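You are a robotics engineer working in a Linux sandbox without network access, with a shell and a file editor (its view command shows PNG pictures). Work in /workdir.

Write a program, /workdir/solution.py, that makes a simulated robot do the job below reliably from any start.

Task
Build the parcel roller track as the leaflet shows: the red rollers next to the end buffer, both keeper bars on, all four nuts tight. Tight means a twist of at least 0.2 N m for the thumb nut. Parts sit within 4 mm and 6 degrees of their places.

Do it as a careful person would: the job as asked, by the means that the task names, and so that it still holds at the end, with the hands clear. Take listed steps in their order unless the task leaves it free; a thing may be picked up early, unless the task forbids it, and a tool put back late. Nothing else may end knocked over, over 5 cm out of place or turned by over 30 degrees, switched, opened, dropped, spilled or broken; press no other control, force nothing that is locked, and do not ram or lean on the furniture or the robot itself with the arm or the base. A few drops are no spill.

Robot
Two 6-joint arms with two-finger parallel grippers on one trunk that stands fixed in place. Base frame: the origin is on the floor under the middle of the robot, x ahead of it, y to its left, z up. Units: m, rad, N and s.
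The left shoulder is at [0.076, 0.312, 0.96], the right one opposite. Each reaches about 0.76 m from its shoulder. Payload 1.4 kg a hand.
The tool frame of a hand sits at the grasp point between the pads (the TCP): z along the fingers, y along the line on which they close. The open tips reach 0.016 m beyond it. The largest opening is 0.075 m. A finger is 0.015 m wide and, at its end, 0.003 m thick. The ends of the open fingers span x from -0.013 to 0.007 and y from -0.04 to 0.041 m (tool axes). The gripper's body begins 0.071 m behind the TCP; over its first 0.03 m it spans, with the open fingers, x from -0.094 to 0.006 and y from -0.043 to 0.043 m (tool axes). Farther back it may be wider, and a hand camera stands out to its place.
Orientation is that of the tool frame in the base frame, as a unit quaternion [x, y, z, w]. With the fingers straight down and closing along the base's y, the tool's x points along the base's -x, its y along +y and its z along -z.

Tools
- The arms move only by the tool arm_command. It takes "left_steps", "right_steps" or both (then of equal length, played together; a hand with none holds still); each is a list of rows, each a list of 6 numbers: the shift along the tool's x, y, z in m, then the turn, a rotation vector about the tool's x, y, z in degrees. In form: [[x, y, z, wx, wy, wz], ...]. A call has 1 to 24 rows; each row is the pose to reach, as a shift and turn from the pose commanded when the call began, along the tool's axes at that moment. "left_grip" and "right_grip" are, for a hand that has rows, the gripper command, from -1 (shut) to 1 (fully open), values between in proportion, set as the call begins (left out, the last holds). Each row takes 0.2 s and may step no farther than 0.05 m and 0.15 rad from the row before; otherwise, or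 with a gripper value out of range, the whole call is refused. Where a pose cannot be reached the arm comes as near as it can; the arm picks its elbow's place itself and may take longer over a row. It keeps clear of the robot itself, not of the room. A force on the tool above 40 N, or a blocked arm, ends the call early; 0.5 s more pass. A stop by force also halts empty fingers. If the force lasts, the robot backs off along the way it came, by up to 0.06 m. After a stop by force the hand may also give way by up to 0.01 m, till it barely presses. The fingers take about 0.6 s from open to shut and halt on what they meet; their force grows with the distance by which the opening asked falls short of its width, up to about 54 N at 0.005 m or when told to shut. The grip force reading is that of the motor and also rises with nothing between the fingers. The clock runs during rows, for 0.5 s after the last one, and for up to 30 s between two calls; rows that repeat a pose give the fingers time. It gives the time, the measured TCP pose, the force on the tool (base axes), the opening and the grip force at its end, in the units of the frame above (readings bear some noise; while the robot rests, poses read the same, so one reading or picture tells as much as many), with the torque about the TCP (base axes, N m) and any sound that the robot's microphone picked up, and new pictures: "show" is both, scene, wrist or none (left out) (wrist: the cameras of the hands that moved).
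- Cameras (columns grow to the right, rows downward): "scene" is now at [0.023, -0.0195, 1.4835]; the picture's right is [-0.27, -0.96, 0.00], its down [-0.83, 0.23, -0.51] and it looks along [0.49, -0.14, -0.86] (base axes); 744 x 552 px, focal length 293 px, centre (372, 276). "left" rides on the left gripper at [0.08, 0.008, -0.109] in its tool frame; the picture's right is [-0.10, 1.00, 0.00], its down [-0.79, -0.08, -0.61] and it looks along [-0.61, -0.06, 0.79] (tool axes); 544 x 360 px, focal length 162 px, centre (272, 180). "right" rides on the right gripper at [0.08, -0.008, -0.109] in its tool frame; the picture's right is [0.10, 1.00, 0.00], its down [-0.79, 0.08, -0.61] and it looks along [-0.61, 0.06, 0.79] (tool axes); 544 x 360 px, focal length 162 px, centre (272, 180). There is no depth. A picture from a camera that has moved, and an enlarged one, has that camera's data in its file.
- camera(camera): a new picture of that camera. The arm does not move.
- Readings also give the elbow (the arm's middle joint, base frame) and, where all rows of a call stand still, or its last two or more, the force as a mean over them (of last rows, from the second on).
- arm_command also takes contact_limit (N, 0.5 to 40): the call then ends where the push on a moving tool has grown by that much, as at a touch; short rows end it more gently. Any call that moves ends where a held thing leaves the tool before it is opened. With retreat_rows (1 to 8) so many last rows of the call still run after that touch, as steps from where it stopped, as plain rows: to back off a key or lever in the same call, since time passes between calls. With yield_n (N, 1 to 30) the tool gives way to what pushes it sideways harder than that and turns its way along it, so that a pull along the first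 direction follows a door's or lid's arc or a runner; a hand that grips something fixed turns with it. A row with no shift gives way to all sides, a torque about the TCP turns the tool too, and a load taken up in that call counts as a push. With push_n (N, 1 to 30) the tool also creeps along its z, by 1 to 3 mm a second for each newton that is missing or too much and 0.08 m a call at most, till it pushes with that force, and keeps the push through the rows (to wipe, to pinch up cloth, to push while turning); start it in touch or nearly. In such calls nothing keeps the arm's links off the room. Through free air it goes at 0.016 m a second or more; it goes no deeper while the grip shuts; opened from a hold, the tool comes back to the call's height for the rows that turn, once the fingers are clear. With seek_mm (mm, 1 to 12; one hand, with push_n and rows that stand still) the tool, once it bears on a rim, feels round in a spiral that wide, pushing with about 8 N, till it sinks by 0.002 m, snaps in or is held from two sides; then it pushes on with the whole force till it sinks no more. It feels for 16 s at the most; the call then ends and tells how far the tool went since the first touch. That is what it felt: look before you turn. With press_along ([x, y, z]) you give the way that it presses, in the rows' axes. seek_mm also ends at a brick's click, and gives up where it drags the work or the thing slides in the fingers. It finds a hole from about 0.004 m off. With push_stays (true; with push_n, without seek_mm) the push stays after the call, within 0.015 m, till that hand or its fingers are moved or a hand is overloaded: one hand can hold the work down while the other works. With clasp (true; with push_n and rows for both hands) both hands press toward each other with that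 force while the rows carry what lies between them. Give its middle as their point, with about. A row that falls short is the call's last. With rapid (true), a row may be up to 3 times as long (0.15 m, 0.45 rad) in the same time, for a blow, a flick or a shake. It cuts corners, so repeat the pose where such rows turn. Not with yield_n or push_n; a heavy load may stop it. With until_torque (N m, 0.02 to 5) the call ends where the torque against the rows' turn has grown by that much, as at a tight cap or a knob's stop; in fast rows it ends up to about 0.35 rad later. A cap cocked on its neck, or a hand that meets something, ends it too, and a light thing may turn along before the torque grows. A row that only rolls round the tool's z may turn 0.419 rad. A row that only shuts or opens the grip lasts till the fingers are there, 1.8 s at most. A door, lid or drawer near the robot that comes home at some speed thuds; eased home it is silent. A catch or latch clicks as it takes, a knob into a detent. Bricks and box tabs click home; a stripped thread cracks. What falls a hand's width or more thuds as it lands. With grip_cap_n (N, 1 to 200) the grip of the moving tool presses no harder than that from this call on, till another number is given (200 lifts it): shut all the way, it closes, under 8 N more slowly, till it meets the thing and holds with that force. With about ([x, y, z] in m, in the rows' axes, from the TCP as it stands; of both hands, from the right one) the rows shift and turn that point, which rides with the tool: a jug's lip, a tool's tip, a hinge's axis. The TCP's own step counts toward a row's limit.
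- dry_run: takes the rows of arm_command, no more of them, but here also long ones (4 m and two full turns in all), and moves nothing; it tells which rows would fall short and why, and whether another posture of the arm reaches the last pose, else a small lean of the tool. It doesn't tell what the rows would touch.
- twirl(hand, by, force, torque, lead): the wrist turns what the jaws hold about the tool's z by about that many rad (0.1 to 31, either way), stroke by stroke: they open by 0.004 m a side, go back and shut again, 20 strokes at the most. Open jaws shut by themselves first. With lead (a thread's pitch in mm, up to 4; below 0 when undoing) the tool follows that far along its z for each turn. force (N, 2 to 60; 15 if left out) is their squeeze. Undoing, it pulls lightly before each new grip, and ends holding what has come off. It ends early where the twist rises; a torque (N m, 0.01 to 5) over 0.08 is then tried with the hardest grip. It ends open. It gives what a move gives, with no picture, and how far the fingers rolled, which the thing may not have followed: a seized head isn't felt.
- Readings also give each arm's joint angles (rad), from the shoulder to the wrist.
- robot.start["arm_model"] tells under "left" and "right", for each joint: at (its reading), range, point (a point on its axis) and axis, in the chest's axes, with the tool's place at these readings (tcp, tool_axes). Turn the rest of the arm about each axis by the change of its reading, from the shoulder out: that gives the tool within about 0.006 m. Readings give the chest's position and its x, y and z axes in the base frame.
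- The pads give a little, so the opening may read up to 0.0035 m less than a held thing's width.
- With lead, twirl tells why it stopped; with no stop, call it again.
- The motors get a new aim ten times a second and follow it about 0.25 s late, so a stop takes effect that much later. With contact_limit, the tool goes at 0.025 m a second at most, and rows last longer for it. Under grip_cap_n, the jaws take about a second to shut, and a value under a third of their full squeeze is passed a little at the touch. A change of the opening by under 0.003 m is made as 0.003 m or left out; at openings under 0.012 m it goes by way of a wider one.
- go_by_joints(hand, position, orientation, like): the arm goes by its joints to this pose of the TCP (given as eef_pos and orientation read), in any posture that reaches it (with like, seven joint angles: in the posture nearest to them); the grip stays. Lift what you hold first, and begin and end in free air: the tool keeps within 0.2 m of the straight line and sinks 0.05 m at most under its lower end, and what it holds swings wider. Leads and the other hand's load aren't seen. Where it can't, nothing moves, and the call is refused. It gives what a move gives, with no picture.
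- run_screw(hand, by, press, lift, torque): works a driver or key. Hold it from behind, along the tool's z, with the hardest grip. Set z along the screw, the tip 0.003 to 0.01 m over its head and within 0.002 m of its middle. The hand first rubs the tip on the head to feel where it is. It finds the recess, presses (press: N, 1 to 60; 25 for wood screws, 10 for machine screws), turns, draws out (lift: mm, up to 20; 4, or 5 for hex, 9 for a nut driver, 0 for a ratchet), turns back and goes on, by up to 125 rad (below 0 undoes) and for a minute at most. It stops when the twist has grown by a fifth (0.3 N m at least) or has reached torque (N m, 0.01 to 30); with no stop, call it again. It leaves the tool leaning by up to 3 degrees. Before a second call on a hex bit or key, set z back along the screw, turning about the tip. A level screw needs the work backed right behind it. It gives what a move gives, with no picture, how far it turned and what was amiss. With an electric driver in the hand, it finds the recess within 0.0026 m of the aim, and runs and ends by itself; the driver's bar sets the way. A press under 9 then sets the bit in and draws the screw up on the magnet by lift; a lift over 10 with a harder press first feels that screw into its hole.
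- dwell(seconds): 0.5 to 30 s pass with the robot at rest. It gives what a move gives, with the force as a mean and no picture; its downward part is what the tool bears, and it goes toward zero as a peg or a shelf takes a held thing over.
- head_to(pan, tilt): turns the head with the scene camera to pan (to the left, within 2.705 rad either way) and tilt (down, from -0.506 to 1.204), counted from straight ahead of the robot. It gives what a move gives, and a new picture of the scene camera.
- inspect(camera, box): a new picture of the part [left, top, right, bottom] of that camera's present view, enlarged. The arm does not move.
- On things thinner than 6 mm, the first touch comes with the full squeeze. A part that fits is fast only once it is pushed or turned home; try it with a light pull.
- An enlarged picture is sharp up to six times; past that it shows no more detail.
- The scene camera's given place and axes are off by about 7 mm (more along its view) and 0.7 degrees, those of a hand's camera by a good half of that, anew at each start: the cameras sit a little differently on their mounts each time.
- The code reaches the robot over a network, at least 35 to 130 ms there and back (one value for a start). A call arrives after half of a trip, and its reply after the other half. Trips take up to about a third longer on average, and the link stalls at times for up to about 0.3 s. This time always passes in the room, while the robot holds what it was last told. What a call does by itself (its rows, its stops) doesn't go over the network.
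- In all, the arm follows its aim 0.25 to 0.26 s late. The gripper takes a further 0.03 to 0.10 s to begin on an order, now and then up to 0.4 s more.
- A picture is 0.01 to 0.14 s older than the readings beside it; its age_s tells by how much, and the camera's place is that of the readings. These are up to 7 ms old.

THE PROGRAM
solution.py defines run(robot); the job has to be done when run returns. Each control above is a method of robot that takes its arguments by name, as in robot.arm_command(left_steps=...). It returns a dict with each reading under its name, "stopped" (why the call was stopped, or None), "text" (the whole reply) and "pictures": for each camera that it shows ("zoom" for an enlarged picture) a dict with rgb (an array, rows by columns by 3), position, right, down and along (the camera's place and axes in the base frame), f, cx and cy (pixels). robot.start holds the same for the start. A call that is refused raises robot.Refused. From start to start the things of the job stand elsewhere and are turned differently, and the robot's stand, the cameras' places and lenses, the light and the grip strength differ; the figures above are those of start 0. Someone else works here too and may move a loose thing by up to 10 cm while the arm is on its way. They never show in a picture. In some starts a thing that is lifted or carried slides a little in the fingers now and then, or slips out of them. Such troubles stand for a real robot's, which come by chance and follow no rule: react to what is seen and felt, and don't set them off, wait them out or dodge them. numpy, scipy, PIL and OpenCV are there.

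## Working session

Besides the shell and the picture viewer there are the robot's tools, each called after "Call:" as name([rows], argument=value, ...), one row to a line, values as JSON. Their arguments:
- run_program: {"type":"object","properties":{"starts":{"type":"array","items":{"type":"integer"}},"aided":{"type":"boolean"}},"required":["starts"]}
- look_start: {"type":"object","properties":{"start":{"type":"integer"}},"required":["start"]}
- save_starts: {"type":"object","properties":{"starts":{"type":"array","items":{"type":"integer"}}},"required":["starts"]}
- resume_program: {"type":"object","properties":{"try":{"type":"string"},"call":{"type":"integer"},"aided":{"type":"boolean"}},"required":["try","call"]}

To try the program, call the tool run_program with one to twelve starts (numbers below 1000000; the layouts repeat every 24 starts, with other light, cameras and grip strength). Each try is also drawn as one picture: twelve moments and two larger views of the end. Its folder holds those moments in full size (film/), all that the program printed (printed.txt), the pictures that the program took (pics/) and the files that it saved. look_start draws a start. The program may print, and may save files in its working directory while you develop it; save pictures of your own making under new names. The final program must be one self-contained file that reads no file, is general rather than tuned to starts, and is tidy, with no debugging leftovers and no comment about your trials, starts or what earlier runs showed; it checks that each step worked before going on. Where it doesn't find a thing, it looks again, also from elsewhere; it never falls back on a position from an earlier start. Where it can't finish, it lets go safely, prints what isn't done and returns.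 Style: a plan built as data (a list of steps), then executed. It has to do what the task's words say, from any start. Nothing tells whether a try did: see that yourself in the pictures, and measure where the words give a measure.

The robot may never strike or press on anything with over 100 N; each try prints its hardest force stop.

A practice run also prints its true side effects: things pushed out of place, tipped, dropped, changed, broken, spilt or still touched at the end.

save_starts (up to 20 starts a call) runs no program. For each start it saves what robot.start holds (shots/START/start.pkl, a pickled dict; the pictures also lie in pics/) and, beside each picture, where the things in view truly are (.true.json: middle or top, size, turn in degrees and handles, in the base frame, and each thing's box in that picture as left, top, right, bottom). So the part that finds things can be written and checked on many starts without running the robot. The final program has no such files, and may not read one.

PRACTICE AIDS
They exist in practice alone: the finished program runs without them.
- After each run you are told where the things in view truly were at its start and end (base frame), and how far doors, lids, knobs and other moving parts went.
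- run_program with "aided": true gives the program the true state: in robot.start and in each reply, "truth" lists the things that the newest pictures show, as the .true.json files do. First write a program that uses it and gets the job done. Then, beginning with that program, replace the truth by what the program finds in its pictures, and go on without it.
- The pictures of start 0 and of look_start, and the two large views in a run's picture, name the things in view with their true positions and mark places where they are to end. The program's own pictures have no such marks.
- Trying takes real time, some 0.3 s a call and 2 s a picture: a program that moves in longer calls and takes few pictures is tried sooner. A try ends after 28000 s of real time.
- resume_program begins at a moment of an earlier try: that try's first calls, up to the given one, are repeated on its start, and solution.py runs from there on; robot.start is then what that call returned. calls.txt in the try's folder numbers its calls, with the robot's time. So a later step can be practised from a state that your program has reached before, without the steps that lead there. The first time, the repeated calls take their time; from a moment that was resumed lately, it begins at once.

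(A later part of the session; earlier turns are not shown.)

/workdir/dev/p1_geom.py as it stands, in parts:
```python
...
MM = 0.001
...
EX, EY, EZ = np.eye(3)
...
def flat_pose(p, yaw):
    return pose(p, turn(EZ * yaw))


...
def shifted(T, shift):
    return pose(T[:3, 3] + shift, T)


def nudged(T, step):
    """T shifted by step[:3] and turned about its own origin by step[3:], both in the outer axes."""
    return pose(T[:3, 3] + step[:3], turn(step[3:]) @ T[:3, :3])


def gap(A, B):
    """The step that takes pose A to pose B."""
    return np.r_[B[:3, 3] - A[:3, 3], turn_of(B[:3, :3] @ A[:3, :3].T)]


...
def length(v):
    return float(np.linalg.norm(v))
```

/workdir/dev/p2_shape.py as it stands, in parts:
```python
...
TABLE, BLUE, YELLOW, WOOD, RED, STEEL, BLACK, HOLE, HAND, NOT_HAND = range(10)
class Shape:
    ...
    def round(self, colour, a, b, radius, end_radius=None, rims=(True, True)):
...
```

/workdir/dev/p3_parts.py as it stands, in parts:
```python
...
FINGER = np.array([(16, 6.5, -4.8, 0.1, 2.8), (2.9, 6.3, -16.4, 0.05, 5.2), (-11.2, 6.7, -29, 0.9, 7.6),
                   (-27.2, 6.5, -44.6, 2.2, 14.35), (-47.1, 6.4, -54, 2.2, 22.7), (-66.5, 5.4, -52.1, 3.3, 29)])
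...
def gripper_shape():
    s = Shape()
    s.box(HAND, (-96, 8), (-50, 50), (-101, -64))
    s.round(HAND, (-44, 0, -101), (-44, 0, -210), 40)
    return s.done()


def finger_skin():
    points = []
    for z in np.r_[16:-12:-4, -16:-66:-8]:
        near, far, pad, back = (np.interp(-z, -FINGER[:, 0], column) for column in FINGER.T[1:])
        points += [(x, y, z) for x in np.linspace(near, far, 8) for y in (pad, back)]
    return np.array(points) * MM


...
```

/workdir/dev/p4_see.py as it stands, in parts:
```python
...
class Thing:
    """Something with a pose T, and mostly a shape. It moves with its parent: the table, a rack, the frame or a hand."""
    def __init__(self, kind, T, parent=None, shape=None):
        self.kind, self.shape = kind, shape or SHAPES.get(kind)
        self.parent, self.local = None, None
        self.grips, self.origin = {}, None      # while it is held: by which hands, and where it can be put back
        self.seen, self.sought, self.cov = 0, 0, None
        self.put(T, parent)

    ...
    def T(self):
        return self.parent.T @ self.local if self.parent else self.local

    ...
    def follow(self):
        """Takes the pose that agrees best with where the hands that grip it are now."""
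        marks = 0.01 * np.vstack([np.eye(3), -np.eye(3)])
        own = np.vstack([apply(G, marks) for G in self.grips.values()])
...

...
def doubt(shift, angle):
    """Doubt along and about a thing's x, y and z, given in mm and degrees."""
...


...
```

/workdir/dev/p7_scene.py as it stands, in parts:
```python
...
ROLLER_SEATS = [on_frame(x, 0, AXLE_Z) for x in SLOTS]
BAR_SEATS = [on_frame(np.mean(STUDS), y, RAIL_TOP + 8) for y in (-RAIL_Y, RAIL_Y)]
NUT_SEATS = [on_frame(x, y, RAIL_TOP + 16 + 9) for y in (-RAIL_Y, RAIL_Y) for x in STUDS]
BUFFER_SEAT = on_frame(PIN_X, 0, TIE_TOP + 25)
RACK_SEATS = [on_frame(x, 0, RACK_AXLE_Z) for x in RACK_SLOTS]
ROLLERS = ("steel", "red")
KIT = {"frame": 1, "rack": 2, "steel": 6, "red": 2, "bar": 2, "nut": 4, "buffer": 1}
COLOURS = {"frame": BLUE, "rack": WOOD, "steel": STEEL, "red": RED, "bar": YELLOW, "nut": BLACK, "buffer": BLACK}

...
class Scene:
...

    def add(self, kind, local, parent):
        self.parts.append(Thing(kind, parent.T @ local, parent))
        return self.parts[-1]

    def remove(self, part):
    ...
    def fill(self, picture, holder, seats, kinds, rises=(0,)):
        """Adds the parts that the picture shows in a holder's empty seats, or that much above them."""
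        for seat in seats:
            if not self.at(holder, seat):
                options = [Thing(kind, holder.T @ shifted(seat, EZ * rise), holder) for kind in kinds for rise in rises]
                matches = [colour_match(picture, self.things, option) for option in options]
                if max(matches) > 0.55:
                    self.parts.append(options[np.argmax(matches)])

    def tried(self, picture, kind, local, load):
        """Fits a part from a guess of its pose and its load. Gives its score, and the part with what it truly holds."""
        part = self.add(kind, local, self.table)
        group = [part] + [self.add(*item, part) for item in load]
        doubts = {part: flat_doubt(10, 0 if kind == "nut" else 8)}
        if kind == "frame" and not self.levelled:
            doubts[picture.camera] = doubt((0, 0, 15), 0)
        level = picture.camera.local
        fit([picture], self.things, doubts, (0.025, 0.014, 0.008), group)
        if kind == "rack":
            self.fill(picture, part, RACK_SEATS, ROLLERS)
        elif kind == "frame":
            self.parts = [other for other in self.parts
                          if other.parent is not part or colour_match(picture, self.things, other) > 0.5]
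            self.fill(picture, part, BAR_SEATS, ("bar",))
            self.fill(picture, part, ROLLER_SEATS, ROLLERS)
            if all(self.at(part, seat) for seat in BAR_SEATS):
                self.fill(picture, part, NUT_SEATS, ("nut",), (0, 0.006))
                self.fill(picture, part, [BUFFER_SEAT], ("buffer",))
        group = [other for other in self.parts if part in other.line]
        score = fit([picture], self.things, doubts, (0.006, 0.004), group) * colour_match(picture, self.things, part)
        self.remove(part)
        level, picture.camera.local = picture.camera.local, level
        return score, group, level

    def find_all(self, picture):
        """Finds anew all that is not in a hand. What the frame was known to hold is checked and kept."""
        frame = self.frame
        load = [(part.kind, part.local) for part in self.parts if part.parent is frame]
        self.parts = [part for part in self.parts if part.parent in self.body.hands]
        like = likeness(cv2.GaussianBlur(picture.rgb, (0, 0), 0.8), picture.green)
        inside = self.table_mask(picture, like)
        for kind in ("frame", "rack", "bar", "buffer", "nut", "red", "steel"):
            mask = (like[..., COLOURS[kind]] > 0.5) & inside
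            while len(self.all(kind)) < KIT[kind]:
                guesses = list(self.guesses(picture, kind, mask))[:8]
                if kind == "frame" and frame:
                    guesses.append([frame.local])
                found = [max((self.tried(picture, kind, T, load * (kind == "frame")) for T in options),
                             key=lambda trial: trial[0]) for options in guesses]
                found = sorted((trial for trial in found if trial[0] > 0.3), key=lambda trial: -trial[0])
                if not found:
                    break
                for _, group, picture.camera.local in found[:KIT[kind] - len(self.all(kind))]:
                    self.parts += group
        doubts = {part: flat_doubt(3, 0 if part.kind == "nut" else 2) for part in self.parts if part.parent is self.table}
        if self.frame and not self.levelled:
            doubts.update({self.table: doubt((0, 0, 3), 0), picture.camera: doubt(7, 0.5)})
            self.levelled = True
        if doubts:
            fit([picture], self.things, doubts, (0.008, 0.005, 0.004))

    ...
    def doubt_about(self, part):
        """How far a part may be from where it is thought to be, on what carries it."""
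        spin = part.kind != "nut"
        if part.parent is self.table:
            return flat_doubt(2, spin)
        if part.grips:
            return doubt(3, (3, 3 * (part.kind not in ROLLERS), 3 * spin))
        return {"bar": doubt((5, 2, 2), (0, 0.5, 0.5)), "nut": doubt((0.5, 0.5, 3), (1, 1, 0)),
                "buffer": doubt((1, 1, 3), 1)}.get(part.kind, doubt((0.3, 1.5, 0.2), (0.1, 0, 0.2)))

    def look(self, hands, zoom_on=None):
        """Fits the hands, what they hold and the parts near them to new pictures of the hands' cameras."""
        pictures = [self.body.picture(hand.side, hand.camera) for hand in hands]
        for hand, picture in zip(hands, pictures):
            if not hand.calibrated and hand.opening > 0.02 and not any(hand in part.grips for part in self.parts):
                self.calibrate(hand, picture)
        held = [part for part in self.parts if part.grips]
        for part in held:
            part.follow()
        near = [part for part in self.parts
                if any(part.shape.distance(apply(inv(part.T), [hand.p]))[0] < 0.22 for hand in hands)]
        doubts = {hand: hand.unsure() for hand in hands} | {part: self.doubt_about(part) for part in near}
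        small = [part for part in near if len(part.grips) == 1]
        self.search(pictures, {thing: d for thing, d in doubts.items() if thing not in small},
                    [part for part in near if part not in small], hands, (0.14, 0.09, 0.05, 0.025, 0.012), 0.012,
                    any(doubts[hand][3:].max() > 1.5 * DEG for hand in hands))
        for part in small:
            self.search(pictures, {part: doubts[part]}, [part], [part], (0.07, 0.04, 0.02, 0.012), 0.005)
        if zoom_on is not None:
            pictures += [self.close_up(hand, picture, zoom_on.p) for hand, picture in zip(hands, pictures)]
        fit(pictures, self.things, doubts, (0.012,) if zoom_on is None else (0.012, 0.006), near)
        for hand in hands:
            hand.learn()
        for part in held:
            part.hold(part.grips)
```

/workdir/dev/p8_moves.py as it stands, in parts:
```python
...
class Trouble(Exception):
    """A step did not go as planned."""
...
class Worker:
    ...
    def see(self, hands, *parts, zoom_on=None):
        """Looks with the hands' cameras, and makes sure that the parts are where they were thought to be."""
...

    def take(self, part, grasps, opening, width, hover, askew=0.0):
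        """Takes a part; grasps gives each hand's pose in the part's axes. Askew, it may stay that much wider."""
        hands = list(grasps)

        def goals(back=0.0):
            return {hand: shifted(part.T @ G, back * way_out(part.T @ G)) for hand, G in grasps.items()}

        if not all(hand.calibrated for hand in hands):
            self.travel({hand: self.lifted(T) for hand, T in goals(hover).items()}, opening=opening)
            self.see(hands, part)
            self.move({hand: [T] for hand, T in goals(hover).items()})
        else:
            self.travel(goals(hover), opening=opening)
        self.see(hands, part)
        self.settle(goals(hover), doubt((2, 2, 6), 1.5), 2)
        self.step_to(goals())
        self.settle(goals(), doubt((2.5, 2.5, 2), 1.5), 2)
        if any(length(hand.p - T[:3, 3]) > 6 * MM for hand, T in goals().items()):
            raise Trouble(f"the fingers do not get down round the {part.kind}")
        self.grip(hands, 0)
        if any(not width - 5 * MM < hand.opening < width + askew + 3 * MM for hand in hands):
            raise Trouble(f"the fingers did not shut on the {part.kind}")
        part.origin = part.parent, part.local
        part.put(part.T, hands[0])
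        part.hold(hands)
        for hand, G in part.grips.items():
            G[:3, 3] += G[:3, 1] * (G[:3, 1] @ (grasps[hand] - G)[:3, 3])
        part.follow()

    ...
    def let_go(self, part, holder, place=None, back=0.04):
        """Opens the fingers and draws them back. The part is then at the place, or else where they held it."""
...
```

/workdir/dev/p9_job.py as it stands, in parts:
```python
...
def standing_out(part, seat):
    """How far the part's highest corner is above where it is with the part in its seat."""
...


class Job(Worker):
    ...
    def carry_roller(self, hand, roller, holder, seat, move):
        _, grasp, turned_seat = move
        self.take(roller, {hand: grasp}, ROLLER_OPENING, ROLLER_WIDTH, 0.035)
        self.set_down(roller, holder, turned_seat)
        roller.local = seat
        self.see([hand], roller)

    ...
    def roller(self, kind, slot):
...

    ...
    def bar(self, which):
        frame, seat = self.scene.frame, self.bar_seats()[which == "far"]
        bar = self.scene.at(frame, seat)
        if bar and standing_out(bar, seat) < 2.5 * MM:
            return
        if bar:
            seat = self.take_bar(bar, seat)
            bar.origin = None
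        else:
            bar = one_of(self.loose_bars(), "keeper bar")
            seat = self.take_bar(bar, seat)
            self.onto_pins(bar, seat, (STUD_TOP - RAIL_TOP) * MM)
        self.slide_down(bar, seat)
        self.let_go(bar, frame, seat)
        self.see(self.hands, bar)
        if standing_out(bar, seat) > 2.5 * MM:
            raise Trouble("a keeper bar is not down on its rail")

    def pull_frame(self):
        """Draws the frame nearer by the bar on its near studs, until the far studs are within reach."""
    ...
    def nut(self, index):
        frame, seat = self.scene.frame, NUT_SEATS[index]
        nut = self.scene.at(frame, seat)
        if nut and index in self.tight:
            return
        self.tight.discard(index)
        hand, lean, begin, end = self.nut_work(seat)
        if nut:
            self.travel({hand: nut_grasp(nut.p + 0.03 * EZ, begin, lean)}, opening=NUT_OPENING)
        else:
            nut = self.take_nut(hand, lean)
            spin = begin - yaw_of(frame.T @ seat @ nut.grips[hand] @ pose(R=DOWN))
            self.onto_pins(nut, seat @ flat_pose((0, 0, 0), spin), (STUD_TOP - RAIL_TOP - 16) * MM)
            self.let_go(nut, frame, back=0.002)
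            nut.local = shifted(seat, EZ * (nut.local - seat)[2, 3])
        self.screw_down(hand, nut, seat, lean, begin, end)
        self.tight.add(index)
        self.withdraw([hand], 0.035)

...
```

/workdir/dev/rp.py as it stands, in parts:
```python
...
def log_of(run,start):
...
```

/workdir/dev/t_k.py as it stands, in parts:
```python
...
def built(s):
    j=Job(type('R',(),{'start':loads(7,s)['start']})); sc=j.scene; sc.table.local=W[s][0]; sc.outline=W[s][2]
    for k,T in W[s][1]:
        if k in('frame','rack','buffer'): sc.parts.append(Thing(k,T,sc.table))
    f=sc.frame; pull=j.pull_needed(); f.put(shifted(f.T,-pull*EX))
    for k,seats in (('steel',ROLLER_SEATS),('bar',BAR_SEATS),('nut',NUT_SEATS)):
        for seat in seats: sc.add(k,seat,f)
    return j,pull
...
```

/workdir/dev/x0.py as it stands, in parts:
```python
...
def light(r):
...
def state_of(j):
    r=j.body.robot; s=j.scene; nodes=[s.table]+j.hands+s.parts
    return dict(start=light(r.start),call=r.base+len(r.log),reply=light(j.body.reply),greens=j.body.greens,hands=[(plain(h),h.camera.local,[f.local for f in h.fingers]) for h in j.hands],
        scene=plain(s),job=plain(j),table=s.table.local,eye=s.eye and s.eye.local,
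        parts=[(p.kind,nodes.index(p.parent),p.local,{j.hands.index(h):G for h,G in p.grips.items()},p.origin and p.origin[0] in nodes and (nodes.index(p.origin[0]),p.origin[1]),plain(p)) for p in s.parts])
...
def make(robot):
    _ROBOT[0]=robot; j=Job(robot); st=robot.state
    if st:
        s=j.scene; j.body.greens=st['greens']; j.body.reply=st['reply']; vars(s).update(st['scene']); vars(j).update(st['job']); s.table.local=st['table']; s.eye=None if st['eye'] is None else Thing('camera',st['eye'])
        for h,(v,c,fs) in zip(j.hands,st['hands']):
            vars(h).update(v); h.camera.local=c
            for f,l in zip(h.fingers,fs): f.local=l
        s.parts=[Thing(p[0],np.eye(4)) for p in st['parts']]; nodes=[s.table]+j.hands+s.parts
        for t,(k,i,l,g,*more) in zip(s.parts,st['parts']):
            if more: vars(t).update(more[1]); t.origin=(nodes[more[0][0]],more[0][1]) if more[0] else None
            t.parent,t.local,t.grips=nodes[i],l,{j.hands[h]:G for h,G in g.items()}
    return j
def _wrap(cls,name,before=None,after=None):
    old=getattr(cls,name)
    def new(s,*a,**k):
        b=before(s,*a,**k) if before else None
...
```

View /tmp/m.png

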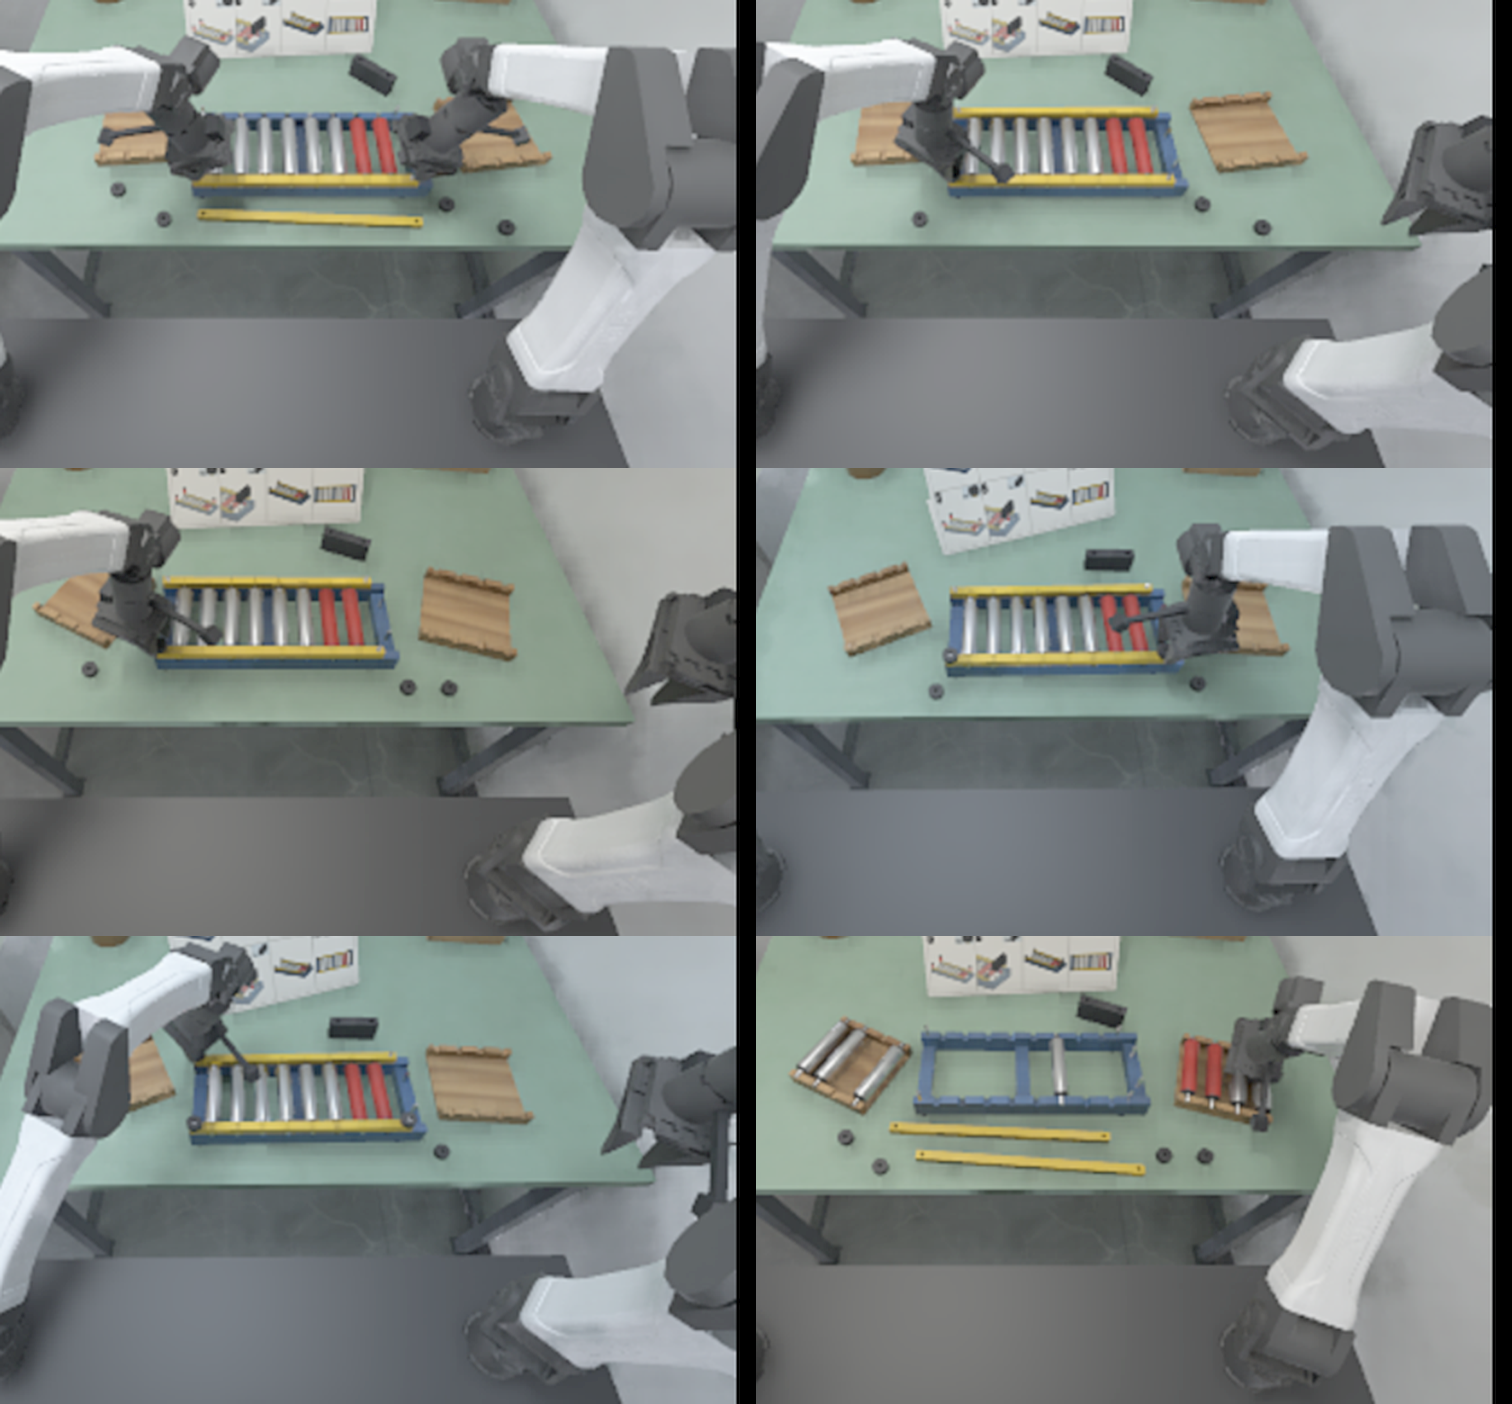

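```bash
cd /workdir/dev; cat > ed.py <<'E'
def sub(f,old,new,count=1):
    f='/workdir/dev/'+f; s=open(f).read(); assert old in s,(f,old); open(f,'w').write(s.replace(old,new) if count==0 else s.replace(old,new,count))
E
python3 - <<'E'
from ed import sub
# skin
sub('p3_parts.py','''    for z in np.r_[16:-12:-4, -16:-66:-8]:
        near, far, pad, back = (np.interp(-z, -FINGER[:, 0], column) for column in FINGER.T[1:])
        points += [(x, y, z) for x in np.linspace(near, far, 8) for y in (pad, back)]
''','''    for z in range(16, -69, -4):
        near, _, pad, back = (np.interp(-z, -FINGER[:, 0], column) for column in FINGER.T[1:])
        far = np.interp(-z, (-16, 71), (-4.8, -94))
        points += [(x, y, z) for x in np.linspace(near, far, int((near - far) / 6) + 2) for y in (pad, back)]
        points.append((far, (pad + back) / 2, z))
''')
sub('p3_parts.py','''    s.round(HAND, (-44, 0, -101), (-44, 0, -210), 40)
''','''    s.round(HAND, (-44, 0, -101), (-44, 0, -210), 40)
    s.round(HAND, (-10, 0, -150), (85, 0, -125), 8)
''')
# seats
sub('p4_see.py',"        self.seen, self.sought, self.cov = 0, 0, None\n","        self.seat = None                        # the place on its parent that slots or pins keep it in\n        self.seen, self.sought, self.cov = 0, 0, None\n")
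sub('p7_scene.py','''    def add(self, kind, local, parent):
        self.parts.append(Thing(kind, parent.T @ local, parent))
        return self.parts[-1]
''','''    def add(self, parent, kind, local, seat=None):
        self.parts.append(Thing(kind, parent.T @ local, parent))
        self.parts[-1].seat = seat
        return self.parts[-1]
''')
sub('p7_scene.py',"                    self.parts.append(options[np.argmax(matches)])\n","                    best = options[np.argmax(matches)]\n                    self.add(holder, best.kind, best.local, seat)\n")
sub('p7_scene.py',"part = self.add(kind, local, self.table)","part = self.add(self.table, kind, local)")
sub('p7_scene.py',"[self.add(*item, part) for item in load]","[self.add(part, *item) for item in load]")
sub('p7_scene.py',"load = [(part.kind, part.local) for part","load = [(part.kind, part.local, part.seat) for part")
sub('p7_scene.py','''        return {"bar": doubt((5, 2, 2), (0, 0.5, 0.5)), "nut": doubt((0.5, 0.5, 3), (1, 1, 0)),
                "buffer": doubt((1, 1, 3), 1)}.get(part.kind, doubt((0.3, 1.5, 0.2), (0.1, 0, 0.2)))
''','''        return doubt((4, 2, 2), (1, 0.5, 0.5)) if part.seat is None else PLAY[part.kind]
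''')
sub('p7_scene.py','''COLOURS = {''','''PLAY = {"bar": doubt((0.3, 0.3, 0.1), 0.03), "nut": doubt((0.3, 0.3, 3), (1, 1, 0)), "buffer": doubt((0.5, 0.5, 2), 1),
        **dict.fromkeys(ROLLERS, doubt((0.3, 1.5, 0.2), (0.1, 0, 0.2)))}
COLOURS = {''')
sub('p7_scene.py','''            part.follow()
        near = [''','''            part.follow()
        for part in self.parts:
            if part.seat is not None:
                part.local = nudged(part.seat, gap(part.seat, part.local) * (PLAY[part.kind] * (1, 1, 1, 0, 0, 0) > MM))
        near = [''')
sub('p8_moves.py',"        part.origin = part.parent, part.local\n","        part.origin, part.seat = (part.parent, part.local), None\n")
sub('p9_job.py',"        roller.local = seat\n","        roller.local = roller.seat = seat\n")
sub('p9_job.py','''            raise Trouble("a keeper bar is not down on its rail")
''','''            raise Trouble("a keeper bar is not down on its rail")
        bar.seat = seat
''')
sub('p9_job.py',"        if bar and standing_out(bar, seat) < 2.5 * MM:","        if bar and bar.seat is not None:")
sub('p9_job.py',"""            self.let_go(bar, frame, seat)
            self.see(self.hands, frame, bar)""","""            self.let_go(bar, frame, seat)
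            bar.seat = seat
            self.see(self.hands, frame, bar)""")
sub('p9_job.py',"            nut.local = shifted(seat, EZ * (nut.local - seat)[2, 3])\n","            nut.local, nut.seat = shifted(seat, EZ * (nut.local - seat)[2, 3]), seat\n")
sub('t_k.py',"sc.add(k,seat,f)","sc.add(f,k,seat,seat)")
sub('x0.py',"            t.parent,t.local,t.grips=nodes[i],l,{j.hands[h]:G for h,G in g.items()}\n","""            t.parent,t.local,t.grips=nodes[i],l,{j.hands[h]:G for h,G in g.items()}
            if 'seats' not in st and t.parent.kind in('frame','rack'):
                q=min(RACK_SEATS if t.parent.kind=='rack' else {'bar':BAR_SEATS,'nut':NUT_SEATS,'buffer':[BUFFER_SEAT]}.get(k,ROLLER_SEATS),key=lambda q:length((q-l)[:3,3]))
                if length((q-l)[:2,3])<0.007: t.seat=q@flat_pose((0,0,0),np.pi*(l[0,0]<0))
""")
sub('x0.py',"return dict(start=light(r.start),","return dict(seats=1,start=light(r.start),")
E
python3 rp.py 23:5:461 23:5:483 23:5:736 23:5:754 | cut -c1-250; sed -n '/MARK end buffer/,$p' ../runs/023_start5/trace.txt | cut -c1-200 | grep -v survey| head -20
```

```text
 463    0.0   look l[  1.2   0.5  -0.1   0.2  -0.0   0.2] frame 91/114 bar 0/0[ -0.8   1.3  -1.0  -0.0  -0.2  -0.2] rack 360/424 bar 211/248[  0.0   3.0  -0.6  -0.0   0.1  -0.3] nut 187/206[  0.1  -0.0  -0.2   0.1   0.1  -0.1]
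 485    0.0   look l[  0.7  -1.4  -0.8  -0.1   0.2   0.2] frame 100/112 bar 0/0[ -0.8   1.3  -1.0  -0.0  -0.2  -0.2] rack 377/439 bar 194/239[ -0.4   3.0   0.0  -0.0   0.3  -0.2] nut 184/208[ -0.0  -0.0   0.0   0.0  -0.0  -0.0]
 719 1300.9 MARK end buffer
 719 1300.9 take buffer(0.649 -0.219 0.765 -2) right tilt 28
 721 1302.5   look r[  3.3   0.7  -2.6  -0.3  -0.1  -0.2] frame 97/128 bar 137/154 bar 26/67 rack 90/93 nut 53/60
 729 1314.4 TROUBLE the fingers do not get down round the buffer
 729 1314.4 MARK free hands
 735 1320.6 take buffer(0.648 -0.220 0.765 -2) right tilt 24
 738 1336.8   look r[ -1.8  -0.1   3.1  -0.2   0.8   0.2] frame 120/146 red 40/57 bar 113/189 bar 137/159[ -1.3  -1.0  -1.1   0.0   0.1  -0.1]
 738 1336.8 TROUBLE the buffer is not where it was (3 of 7 edge points)
 738 1336.8 MARK free hands
 742 1342.0 take buffer(0.648 -0.220 0.765 -2) right tilt 24
 744 1353.0   look r[ -2.4   0.5  -0.7  -0.0   0.0   0.0] frame 133/145 bar 0/0 bar 109/169 rack 53/66 buffer 145/151
 747 1357.4   taken [ -1.3   0.8   3.0  -0.2   0.1  -0.1] 0.0205
 750 1358.6   look r[ -0.3   0.7  -0.6  -0.1   0.2   0.1] frame 129/150 bar 0/0 bar 111/183 rack 48/56 buffer 141/161[ -2.4   0.9  -2.6   0.3   1.2  -0.2]
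 753 1363.4   look r[  2.0  -0.9  -0.4   0.5  -0.6  -0.2] frame 59/74 bar 59/83 bar 147/163 rack 267/300 buffer 66/96[  0.1   0.4  -0.6   0.1   0.5  -0.6]
 754 1365.3   miss -11.4  -2.6  30.6 F [ 3.5  0.  -2. ]
 756 1365.3   look r[  0.6  -0.0   0.4  -0.2  -0.2   0.1] frame 12/31 bar 54/135 bar 140/167 rack 311/348 buffer 82/171[ -0.3   0.0   1.7  -0.4   0.5   0.2]
 756 1365.3 TROUBLE the buffer is not where it was (82 of 171 edge points)
 756 1365.3 MARK free hands
 759 1369.1   look r[  2.2  -1.3  -0.8   0.1   0.7  -0.0] frame 96/113 bar 7/21 bar 188/217[ -0.0   0.1   2.4  -0.0  -0.2   0.1] nut 17/19 rack 137/157 buffer 64/92[ -0.1   0.0  -0.5  -0.2  -0.4  -0.0
 759 1369.1 TROUBLE the table is not where it was (0 of 0 edge points)Traceback (most recent call last):
  File "/workdir/dev/rp.py", line 71, in <module>
    run,start,call=map(int,spec.split(':')); j=at(run,start,call); next_look(j)
                                                                   ~~~~~~~~~^^^
  File "/workdir/dev/rp.py", line 66, in next_look
    j.scene.look(hands,zoom); return hands
    ~~~~~~~~~~~~^^^^^^^^^^^^
  File "x0", line 56, in new
    ims=[overlay(p,j.scene.things,mag=mag*544/p.size[0],wanted=[t for t in j.scene.things if t.kind!='hand']) for p in pictures or j.shots]
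          ^^^^^^^^^^^^^
  File "/workdir/dev/p7_scene.py", line 260, in look
    self.search(pictures, {thing: d for thing, d in doubts.items() if thing not in small},
    ~~~~~~~~~~~^^^^^^^^^^^^^^^^^^^^^^^^^^^^^^^^^^^^^^^^^^^^^^^^^^^^^^^^^^^^^^^^^^^^^^^^^^^
                [part for part in near if part not in small], hands, (0.14, 0.09, 0.05, 0.025, 0.012), 0.012,
                ^^^^^^^^^^^^^^^^^^^^^^^^^^^^^^^^^^^^^^^^^^^^^^^^^^^^^^^^^^^^^^^^^^^^^^^^^^^^^^^^^^^^^^^^^^^^^
                any(doubts[hand][3:].max() > 1.5 * DEG for hand in hands))
                ^^^^^^^^^^^^^^^^^^^^^^^^^^^^^^^^^^^^^^^^^^^^^^^^^^^^^^^^^^
  File "/workdir/dev/p7_scene.py", line 226, in search
    share = fit(pictures, self.things, doubts, slack if attempt else slack[2:], wanted)
  File "/workdir/dev/p4_see.py", line 186, in fit
    weight = 1 / np.square(np.concatenate([doubts[thing] for thing in free]))
                           ~~~~~~~~~~~~~~^^^^^^^^^^^^^^^^^^^^^^^^^^^^^^^^^^^
ValueError: need at least one array to concatenate
```

View /tmp/m.png

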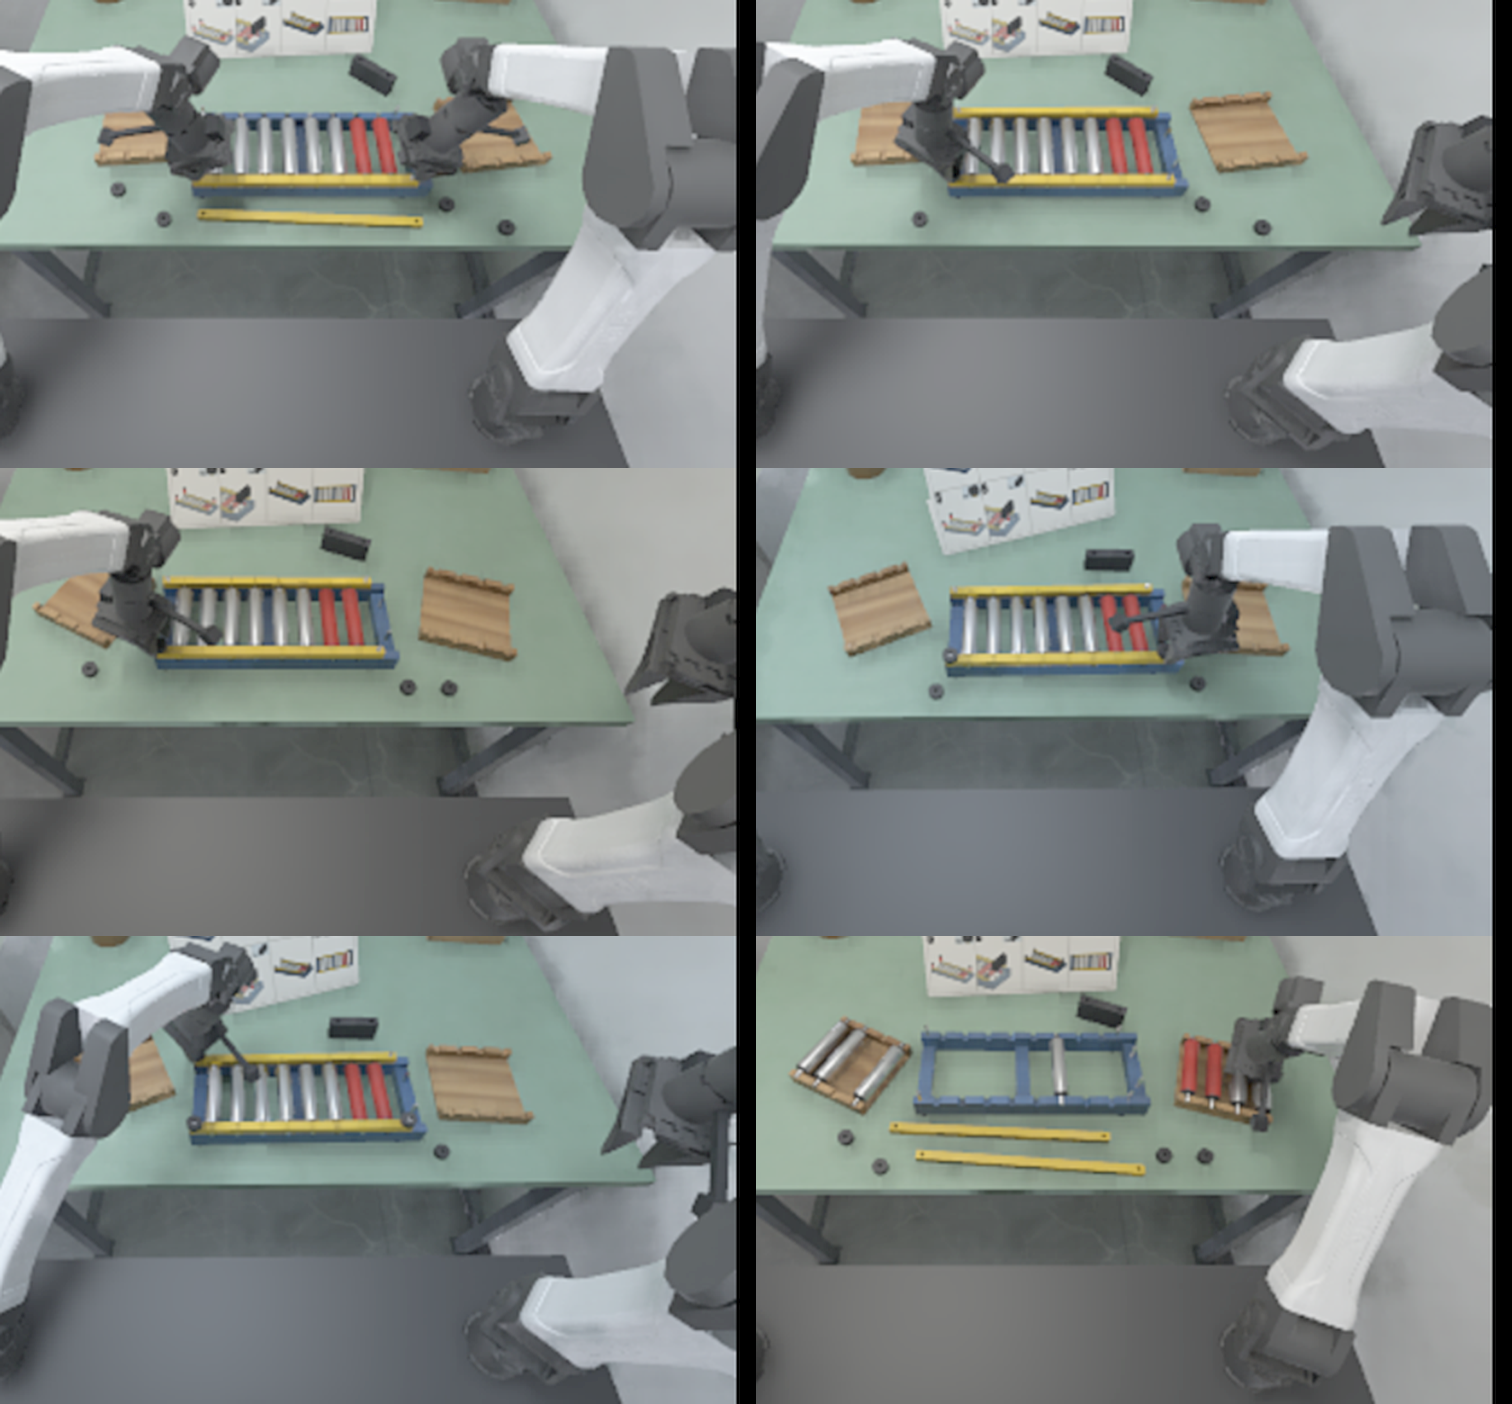

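```bash
cd /workdir/dev; python3 rp.py 23:5:720 23:5:737 23:5:748 23:5:754 | cut -c1-250;  python3 - <<'E'
from rp import *
L=log_of(23,5)
for c in list(range(720,738))+[743,751,752,754]:
    x=L['log'][c-1]; r=x['reply']
    if x['name']=='arm_command': print(c,r['time'],{k:(np.round(v[-1],3),len(v)) if isinstance(v,list) else v for k,v in x['args'].items()},r['right_eef_pos'],r['right_force'],r['right_joint angles'],[l for l in r['text'].split('\n') if ':' not in l[:25] or 'short' in l])
E
```

```text
 721    0.0   look r[  3.1   0.1  -3.3   0.2  -0.2   0.1] frame 107/174 bar 138/159[  0.3  -0.7   1.8  -0.0   0.5   0.4] bar 23/65[ -1.8  -1.3  -0.9  -0.0   0.4   0.2] rack 94/97 nut 53/59[ -0.2  -0.0  -1.6  -0.1  -0.4   0.0]
 738    0.0   look r[ -1.6  -0.1   2.2  -0.1   0.4   0.2] frame 133/188 red 39/56 bar 110/184 bar 135/157[ -1.5  -1.2  -0.9  -0.0   0.4   0.4]
 750    0.0   look r[ -0.6   0.4  -1.2  -0.1   0.3   0.1] frame 131/201 bar 0/0 bar 114/187 rack 45/52 buffer 141/161[ -2.4   0.9  -2.6   0.3   1.2  -0.2]
 756    0.0   look r[  0.4  -0.2   0.2  -0.2  -0.3   0.1] frame 20/42 bar 50/132 bar 140/168 rack 316/354 buffer 82/170[ -0.3  -0.1   1.5  -0.4   0.5   0.4]
720 1302.5 {'right_steps': (array([ -0.082,  -0.046,   0.057,   5.021, -35.117, 149.58 ]), 23), 'right_grip': np.float64(0.4908326610422924)} [0.5516, -0.2764, 0.8505] [-1.7, 0.2, -0.2] [0.054, 1.255, 0.0, 0.347, 1.508, 1.417, -0.714] ['right hand out of reach, approached as far as the arm can: row 4 (row 4: joint 4 at its end (1 is at the shoulder); short by 0.005 m and 0.087 rad)', "right joints allow a turn about the tool's z of: [0.0, -1.222]"]
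722 1303.7 {'right_steps': (array([ -0.08 ,  -0.018,   0.047,  -0.997, -33.115, 132.826]), 18)} [0.5524, -0.275, 0.8505] [-1.3, -0.2, 0.7] [0.052, 1.288, 0.0, 0.279, 1.534, 1.415, -0.661] ['right hand out of reach, approached as far as the arm can: row 1 (row 1: joint 4 at its end (1 is at the shoulder); short by 0.004 m and 0.087 rad)', "right joints allow a turn about the tool's z of: [0.0, -1.396]"]
723 1304.7 {'right_steps': (array([  0.044,   0.036,   0.053, -10.027, -50.86 , 164.089]), 24)} [0.5442, -0.2746, 0.8422] [1.3, 0.8, 0.5] [0.089, 1.272, 0.0, 0.353, 1.538, 1.485, -0.806] ['right hand out of reach, approached as far as the arm can: row 2 (row 2: joint 4 at its end (1 is at the shoulder); short by 0.001 m and 0.07 rad)', "right joints allow a turn about the tool's z of: [0.0, -1.222]"]
724 1306.3 {'right_steps': (array([ -0.008,  -0.013,   0.003,   8.725,   6.829, -37.47 ]), 5)} [0.5599, -0.2768, 0.8358] [5.6, 1.1, -0.4] [0.161, 1.004, 0.0, 0.925, 1.161, 1.656, -1.389] ["right joints allow a turn about the tool's z of: [0.873, -0.524]"]
725 1307.5 {'right_steps': (array([   0.009,   -0.105,    0.059,   -7.824,   46.525, -170.56 ]), 24)} [0.5737, -0.2777, 0.8396] [0.1, 0.7, 1.1] [0.119, 1.306, 0.0, 0.298, 1.497, 1.564, -1.127] ['right hand out of reach, approached as far as the arm can: row 3 (row 3: joint 4 at its end (1 is at the shoulder); short by 0.003 m and 0.07 rad)', "right joints allow a turn about the tool's z of: [0.0, -0.873]"]
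726 1310.1 {'right_steps': (array([  0.012,   0.048,   0.097,  10.89 , -48.872, 165.064]), 24)} [0.5689, -0.2474, 0.8252] [-2.8, 6.6, 5.8] [0.333, 1.018, 0.0, 1.093, 1.072, 2.094, -2.054] ['right hand out of reach, approached as far as the arm can: row 10 (row 10: joint 6 at its end (1 is at the shoulder); short by 0.004 m and 0.14 rad)', "right joints allow a turn about the tool's z of: [1.222, 0.0]"]
727 1311.0 {'right_steps': (array([ 0.   , -0.004,  0.002,  1.645,  2.152, -7.286]), 1)} [0.5698, -0.2465, 0.8258] [1.9, 8.5, 6.9] [0.335, 1.018, 0.0, 1.091, 1.07, 2.096, -2.056] ['right hand out of reach, approached as far as the arm can: row 1 (row 1: joint 6 at its end (1 is at the shoulder); short by 0.004 m and 0.14 rad)', "right joints allow a turn about the tool's z of: [1.222, 0.0]"]
728 1312.6 {'right_steps': (array([   0.033,   -0.056,    0.044,   -5.902,   32.666, -167.823]), 24)} [0.5749, -0.2565, 0.8326] [-5.3, 4.1, 10.3] [0.305, 1.351, 0.0, 0.393, 1.531, 2.028, -1.609] ['right hand out of reach, approached as far as the arm can: row 4 (row 4: joint 4 at its end (1 is at the shoulder); short by 0.003 m and 0.087 rad)', "right joints allow a turn about the tool's z of: [0.0, -0.349]"]
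729 1314.4 {'right_steps': (array([ -0.005,   0.01 ,   0.016,  10.296, -16.877,  43.544]), 6)} [0.5737, -0.2767, 0.8398] [-4.8, 3.3, 16.1] [0.202, 0.983, 0.0, 0.998, 0.972, 1.843, -1.026] ["right joints allow a turn about the tool's z of: [3.142, -1.047]"]
730 1315.2 {'right_steps': (array([0., 0., 0., 0., 0., 0.]), 1), 'right_grip': np.float64(0.4908326610422924)} [0.5736, -0.2766, 0.8399] [-1.2, 3.0, 16.3] [0.204, 0.981, 0.0, 0.998, 0.972, 1.843, -1.026] ["right joints allow a turn about the tool's z of: [3.142, -1.047]"]
731 1316.3 {'right_steps': (array([  -0.227,   -0.202,   -0.227,   -1.608,   18.828, -117.337]), 24)} [0.5749, -0.2692, 0.8405] [-3.8, 0.5, 9.5] [0.241, 1.354, 0.0, 0.293, 1.501, 1.909, -1.155] ["right hand out of reach, approached as far as the arm can: row 3 (row 3: the arm can't take that pose from this posture; short by 0.003 m and 0.017 rad)", "right joints allow a turn about the tool's z of: [0.0, -0.873]"]
732 1318.7 {'right_steps': (array([  0.117,  -0.019,  -0.079,  11.729,  -3.086, -41.342]), 9)} [0.5724, -0.3443, 0.9] [3.7, 0.6, 0.2] [0.059, 0.71, 0.0, 1.267, 0.949, 1.792, -2.049] ['right hand out of reach, approached as far as the arm can: row 9 (row 9: joint 6 at its end (1 is at the shoulder); short by 0.013 m and 0.07 rad)', "right joints allow a turn about the tool's z of: [4.189, 0.0]"]
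733 1319.5 {'right_steps': (array([  0.275,   0.154,  -0.113, -15.907,   2.059,  75.307]), 24)} [0.5724, -0.3438, 0.8996] [2.1, 0.3, -0.6] [0.059, 0.71, 0.0, 1.267, 0.951, 1.791, -2.047] ['right hand out of reach, approached as far as the arm can: row 1 (row 1: joint 6 at its end (1 is at the shoulder); short by 0.01 m and 0.122 rad)', "right joints allow a turn about the tool's z of: [4.189, 0.0]"]
734 1320.6 {'right_steps': (array([ 0.041, -0.025, -0.017,  1.936, -3.597, 23.668]), 3)} [0.6089, -0.3622, 0.9368] [7.0, 0.2, 2.5] [0.007, 0.991, 0.0, 0.593, 1.312, 1.71, -1.7] ["right joints allow a turn about the tool's z of: [0.175, -0.349]"]
736 1332.2 {'right_steps': (array([ -0.229,   0.309,   0.108,   1.559,  10.879, -74.758]), 24), 'right_grip': np.float64(0.4510915371920372)} [0.549, -0.3217, 0.886] [-0.5, -0.1, -0.7] [0.103, 0.621, 0.0, 1.468, 0.841, 1.777, -2.051] ['right hand out of reach, approached as far as the arm can: row 4 (row 4: joint 6 at its end (1 is at the shoulder); short by 0.011 m and 0.07 rad)', "right joints allow a turn about the tool's z of: [4.189, 0.0]"]
737 1336.8 {'right_steps': (array([ -0.088,   0.066,   0.086, -19.922, -24.884, 136.198]), 20), 'right_grip': np.float64(0.4510915371920372)} [0.4783, -0.3007, 0.7921] [-1.1, -0.1, 4.9] [-0.124, 0.719, 0.0, 1.632, 0.583, 1.3, 0.145] ["right joints allow a turn about the tool's z of: [1.92, -2.269]"]
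743 1353.0 {'right_steps': (array([ -0.172,   0.399,   0.207, -14.753,  -3.926,  63.536]), 19), 'right_grip': np.float64(0.4510915371920372)} [0.6251, -0.2289, 0.8004] [0.3, -0.7, -0.5] [0.058, 0.972, 0.0, 1.185, 0.611, 1.602, 1.679] ["right joints allow a turn about the tool's z of: [0.349, -3.84]"]
751 1359.8 {'right_steps': (array([-0.003, -0.004, -0.008,  1.829, -0.032, -0.099]), 1)} [0.6132, -0.2306, 0.793] [-4.5, -0.4, -2.6] [0.059, 0.986, 0.0, 1.164, 0.684, 1.613, 1.684] ["right joints allow a turn about the tool's z of: [0.349, -3.84]"]
752 1363.4 {'right_steps': (array([ -0.09 ,  -0.127,  -0.08 ,  15.773,  16.628, -91.301]), 15)} [0.4807, -0.3071, 0.8396] [3.5, 0.2, -2.3] [-0.026, 0.819, 0.0, 1.23, 1.065, 1.546, -0.007] ["right joints allow a turn about the tool's z of: [2.094, -2.094]"]
754 1365.3 {'right_steps': (array([ 0.012, -0.004, -0.004,  1.542,  2.055,  0.259]), 2)} [0.4573, -0.3136, 0.8381] [3.5, 0.0, -2.0] [-0.028, 0.815, 0.0, 1.258, 1.129, 1.585, -0.01] ["right joints allow a turn about the tool's z of: [2.094, -2.094]"]
```

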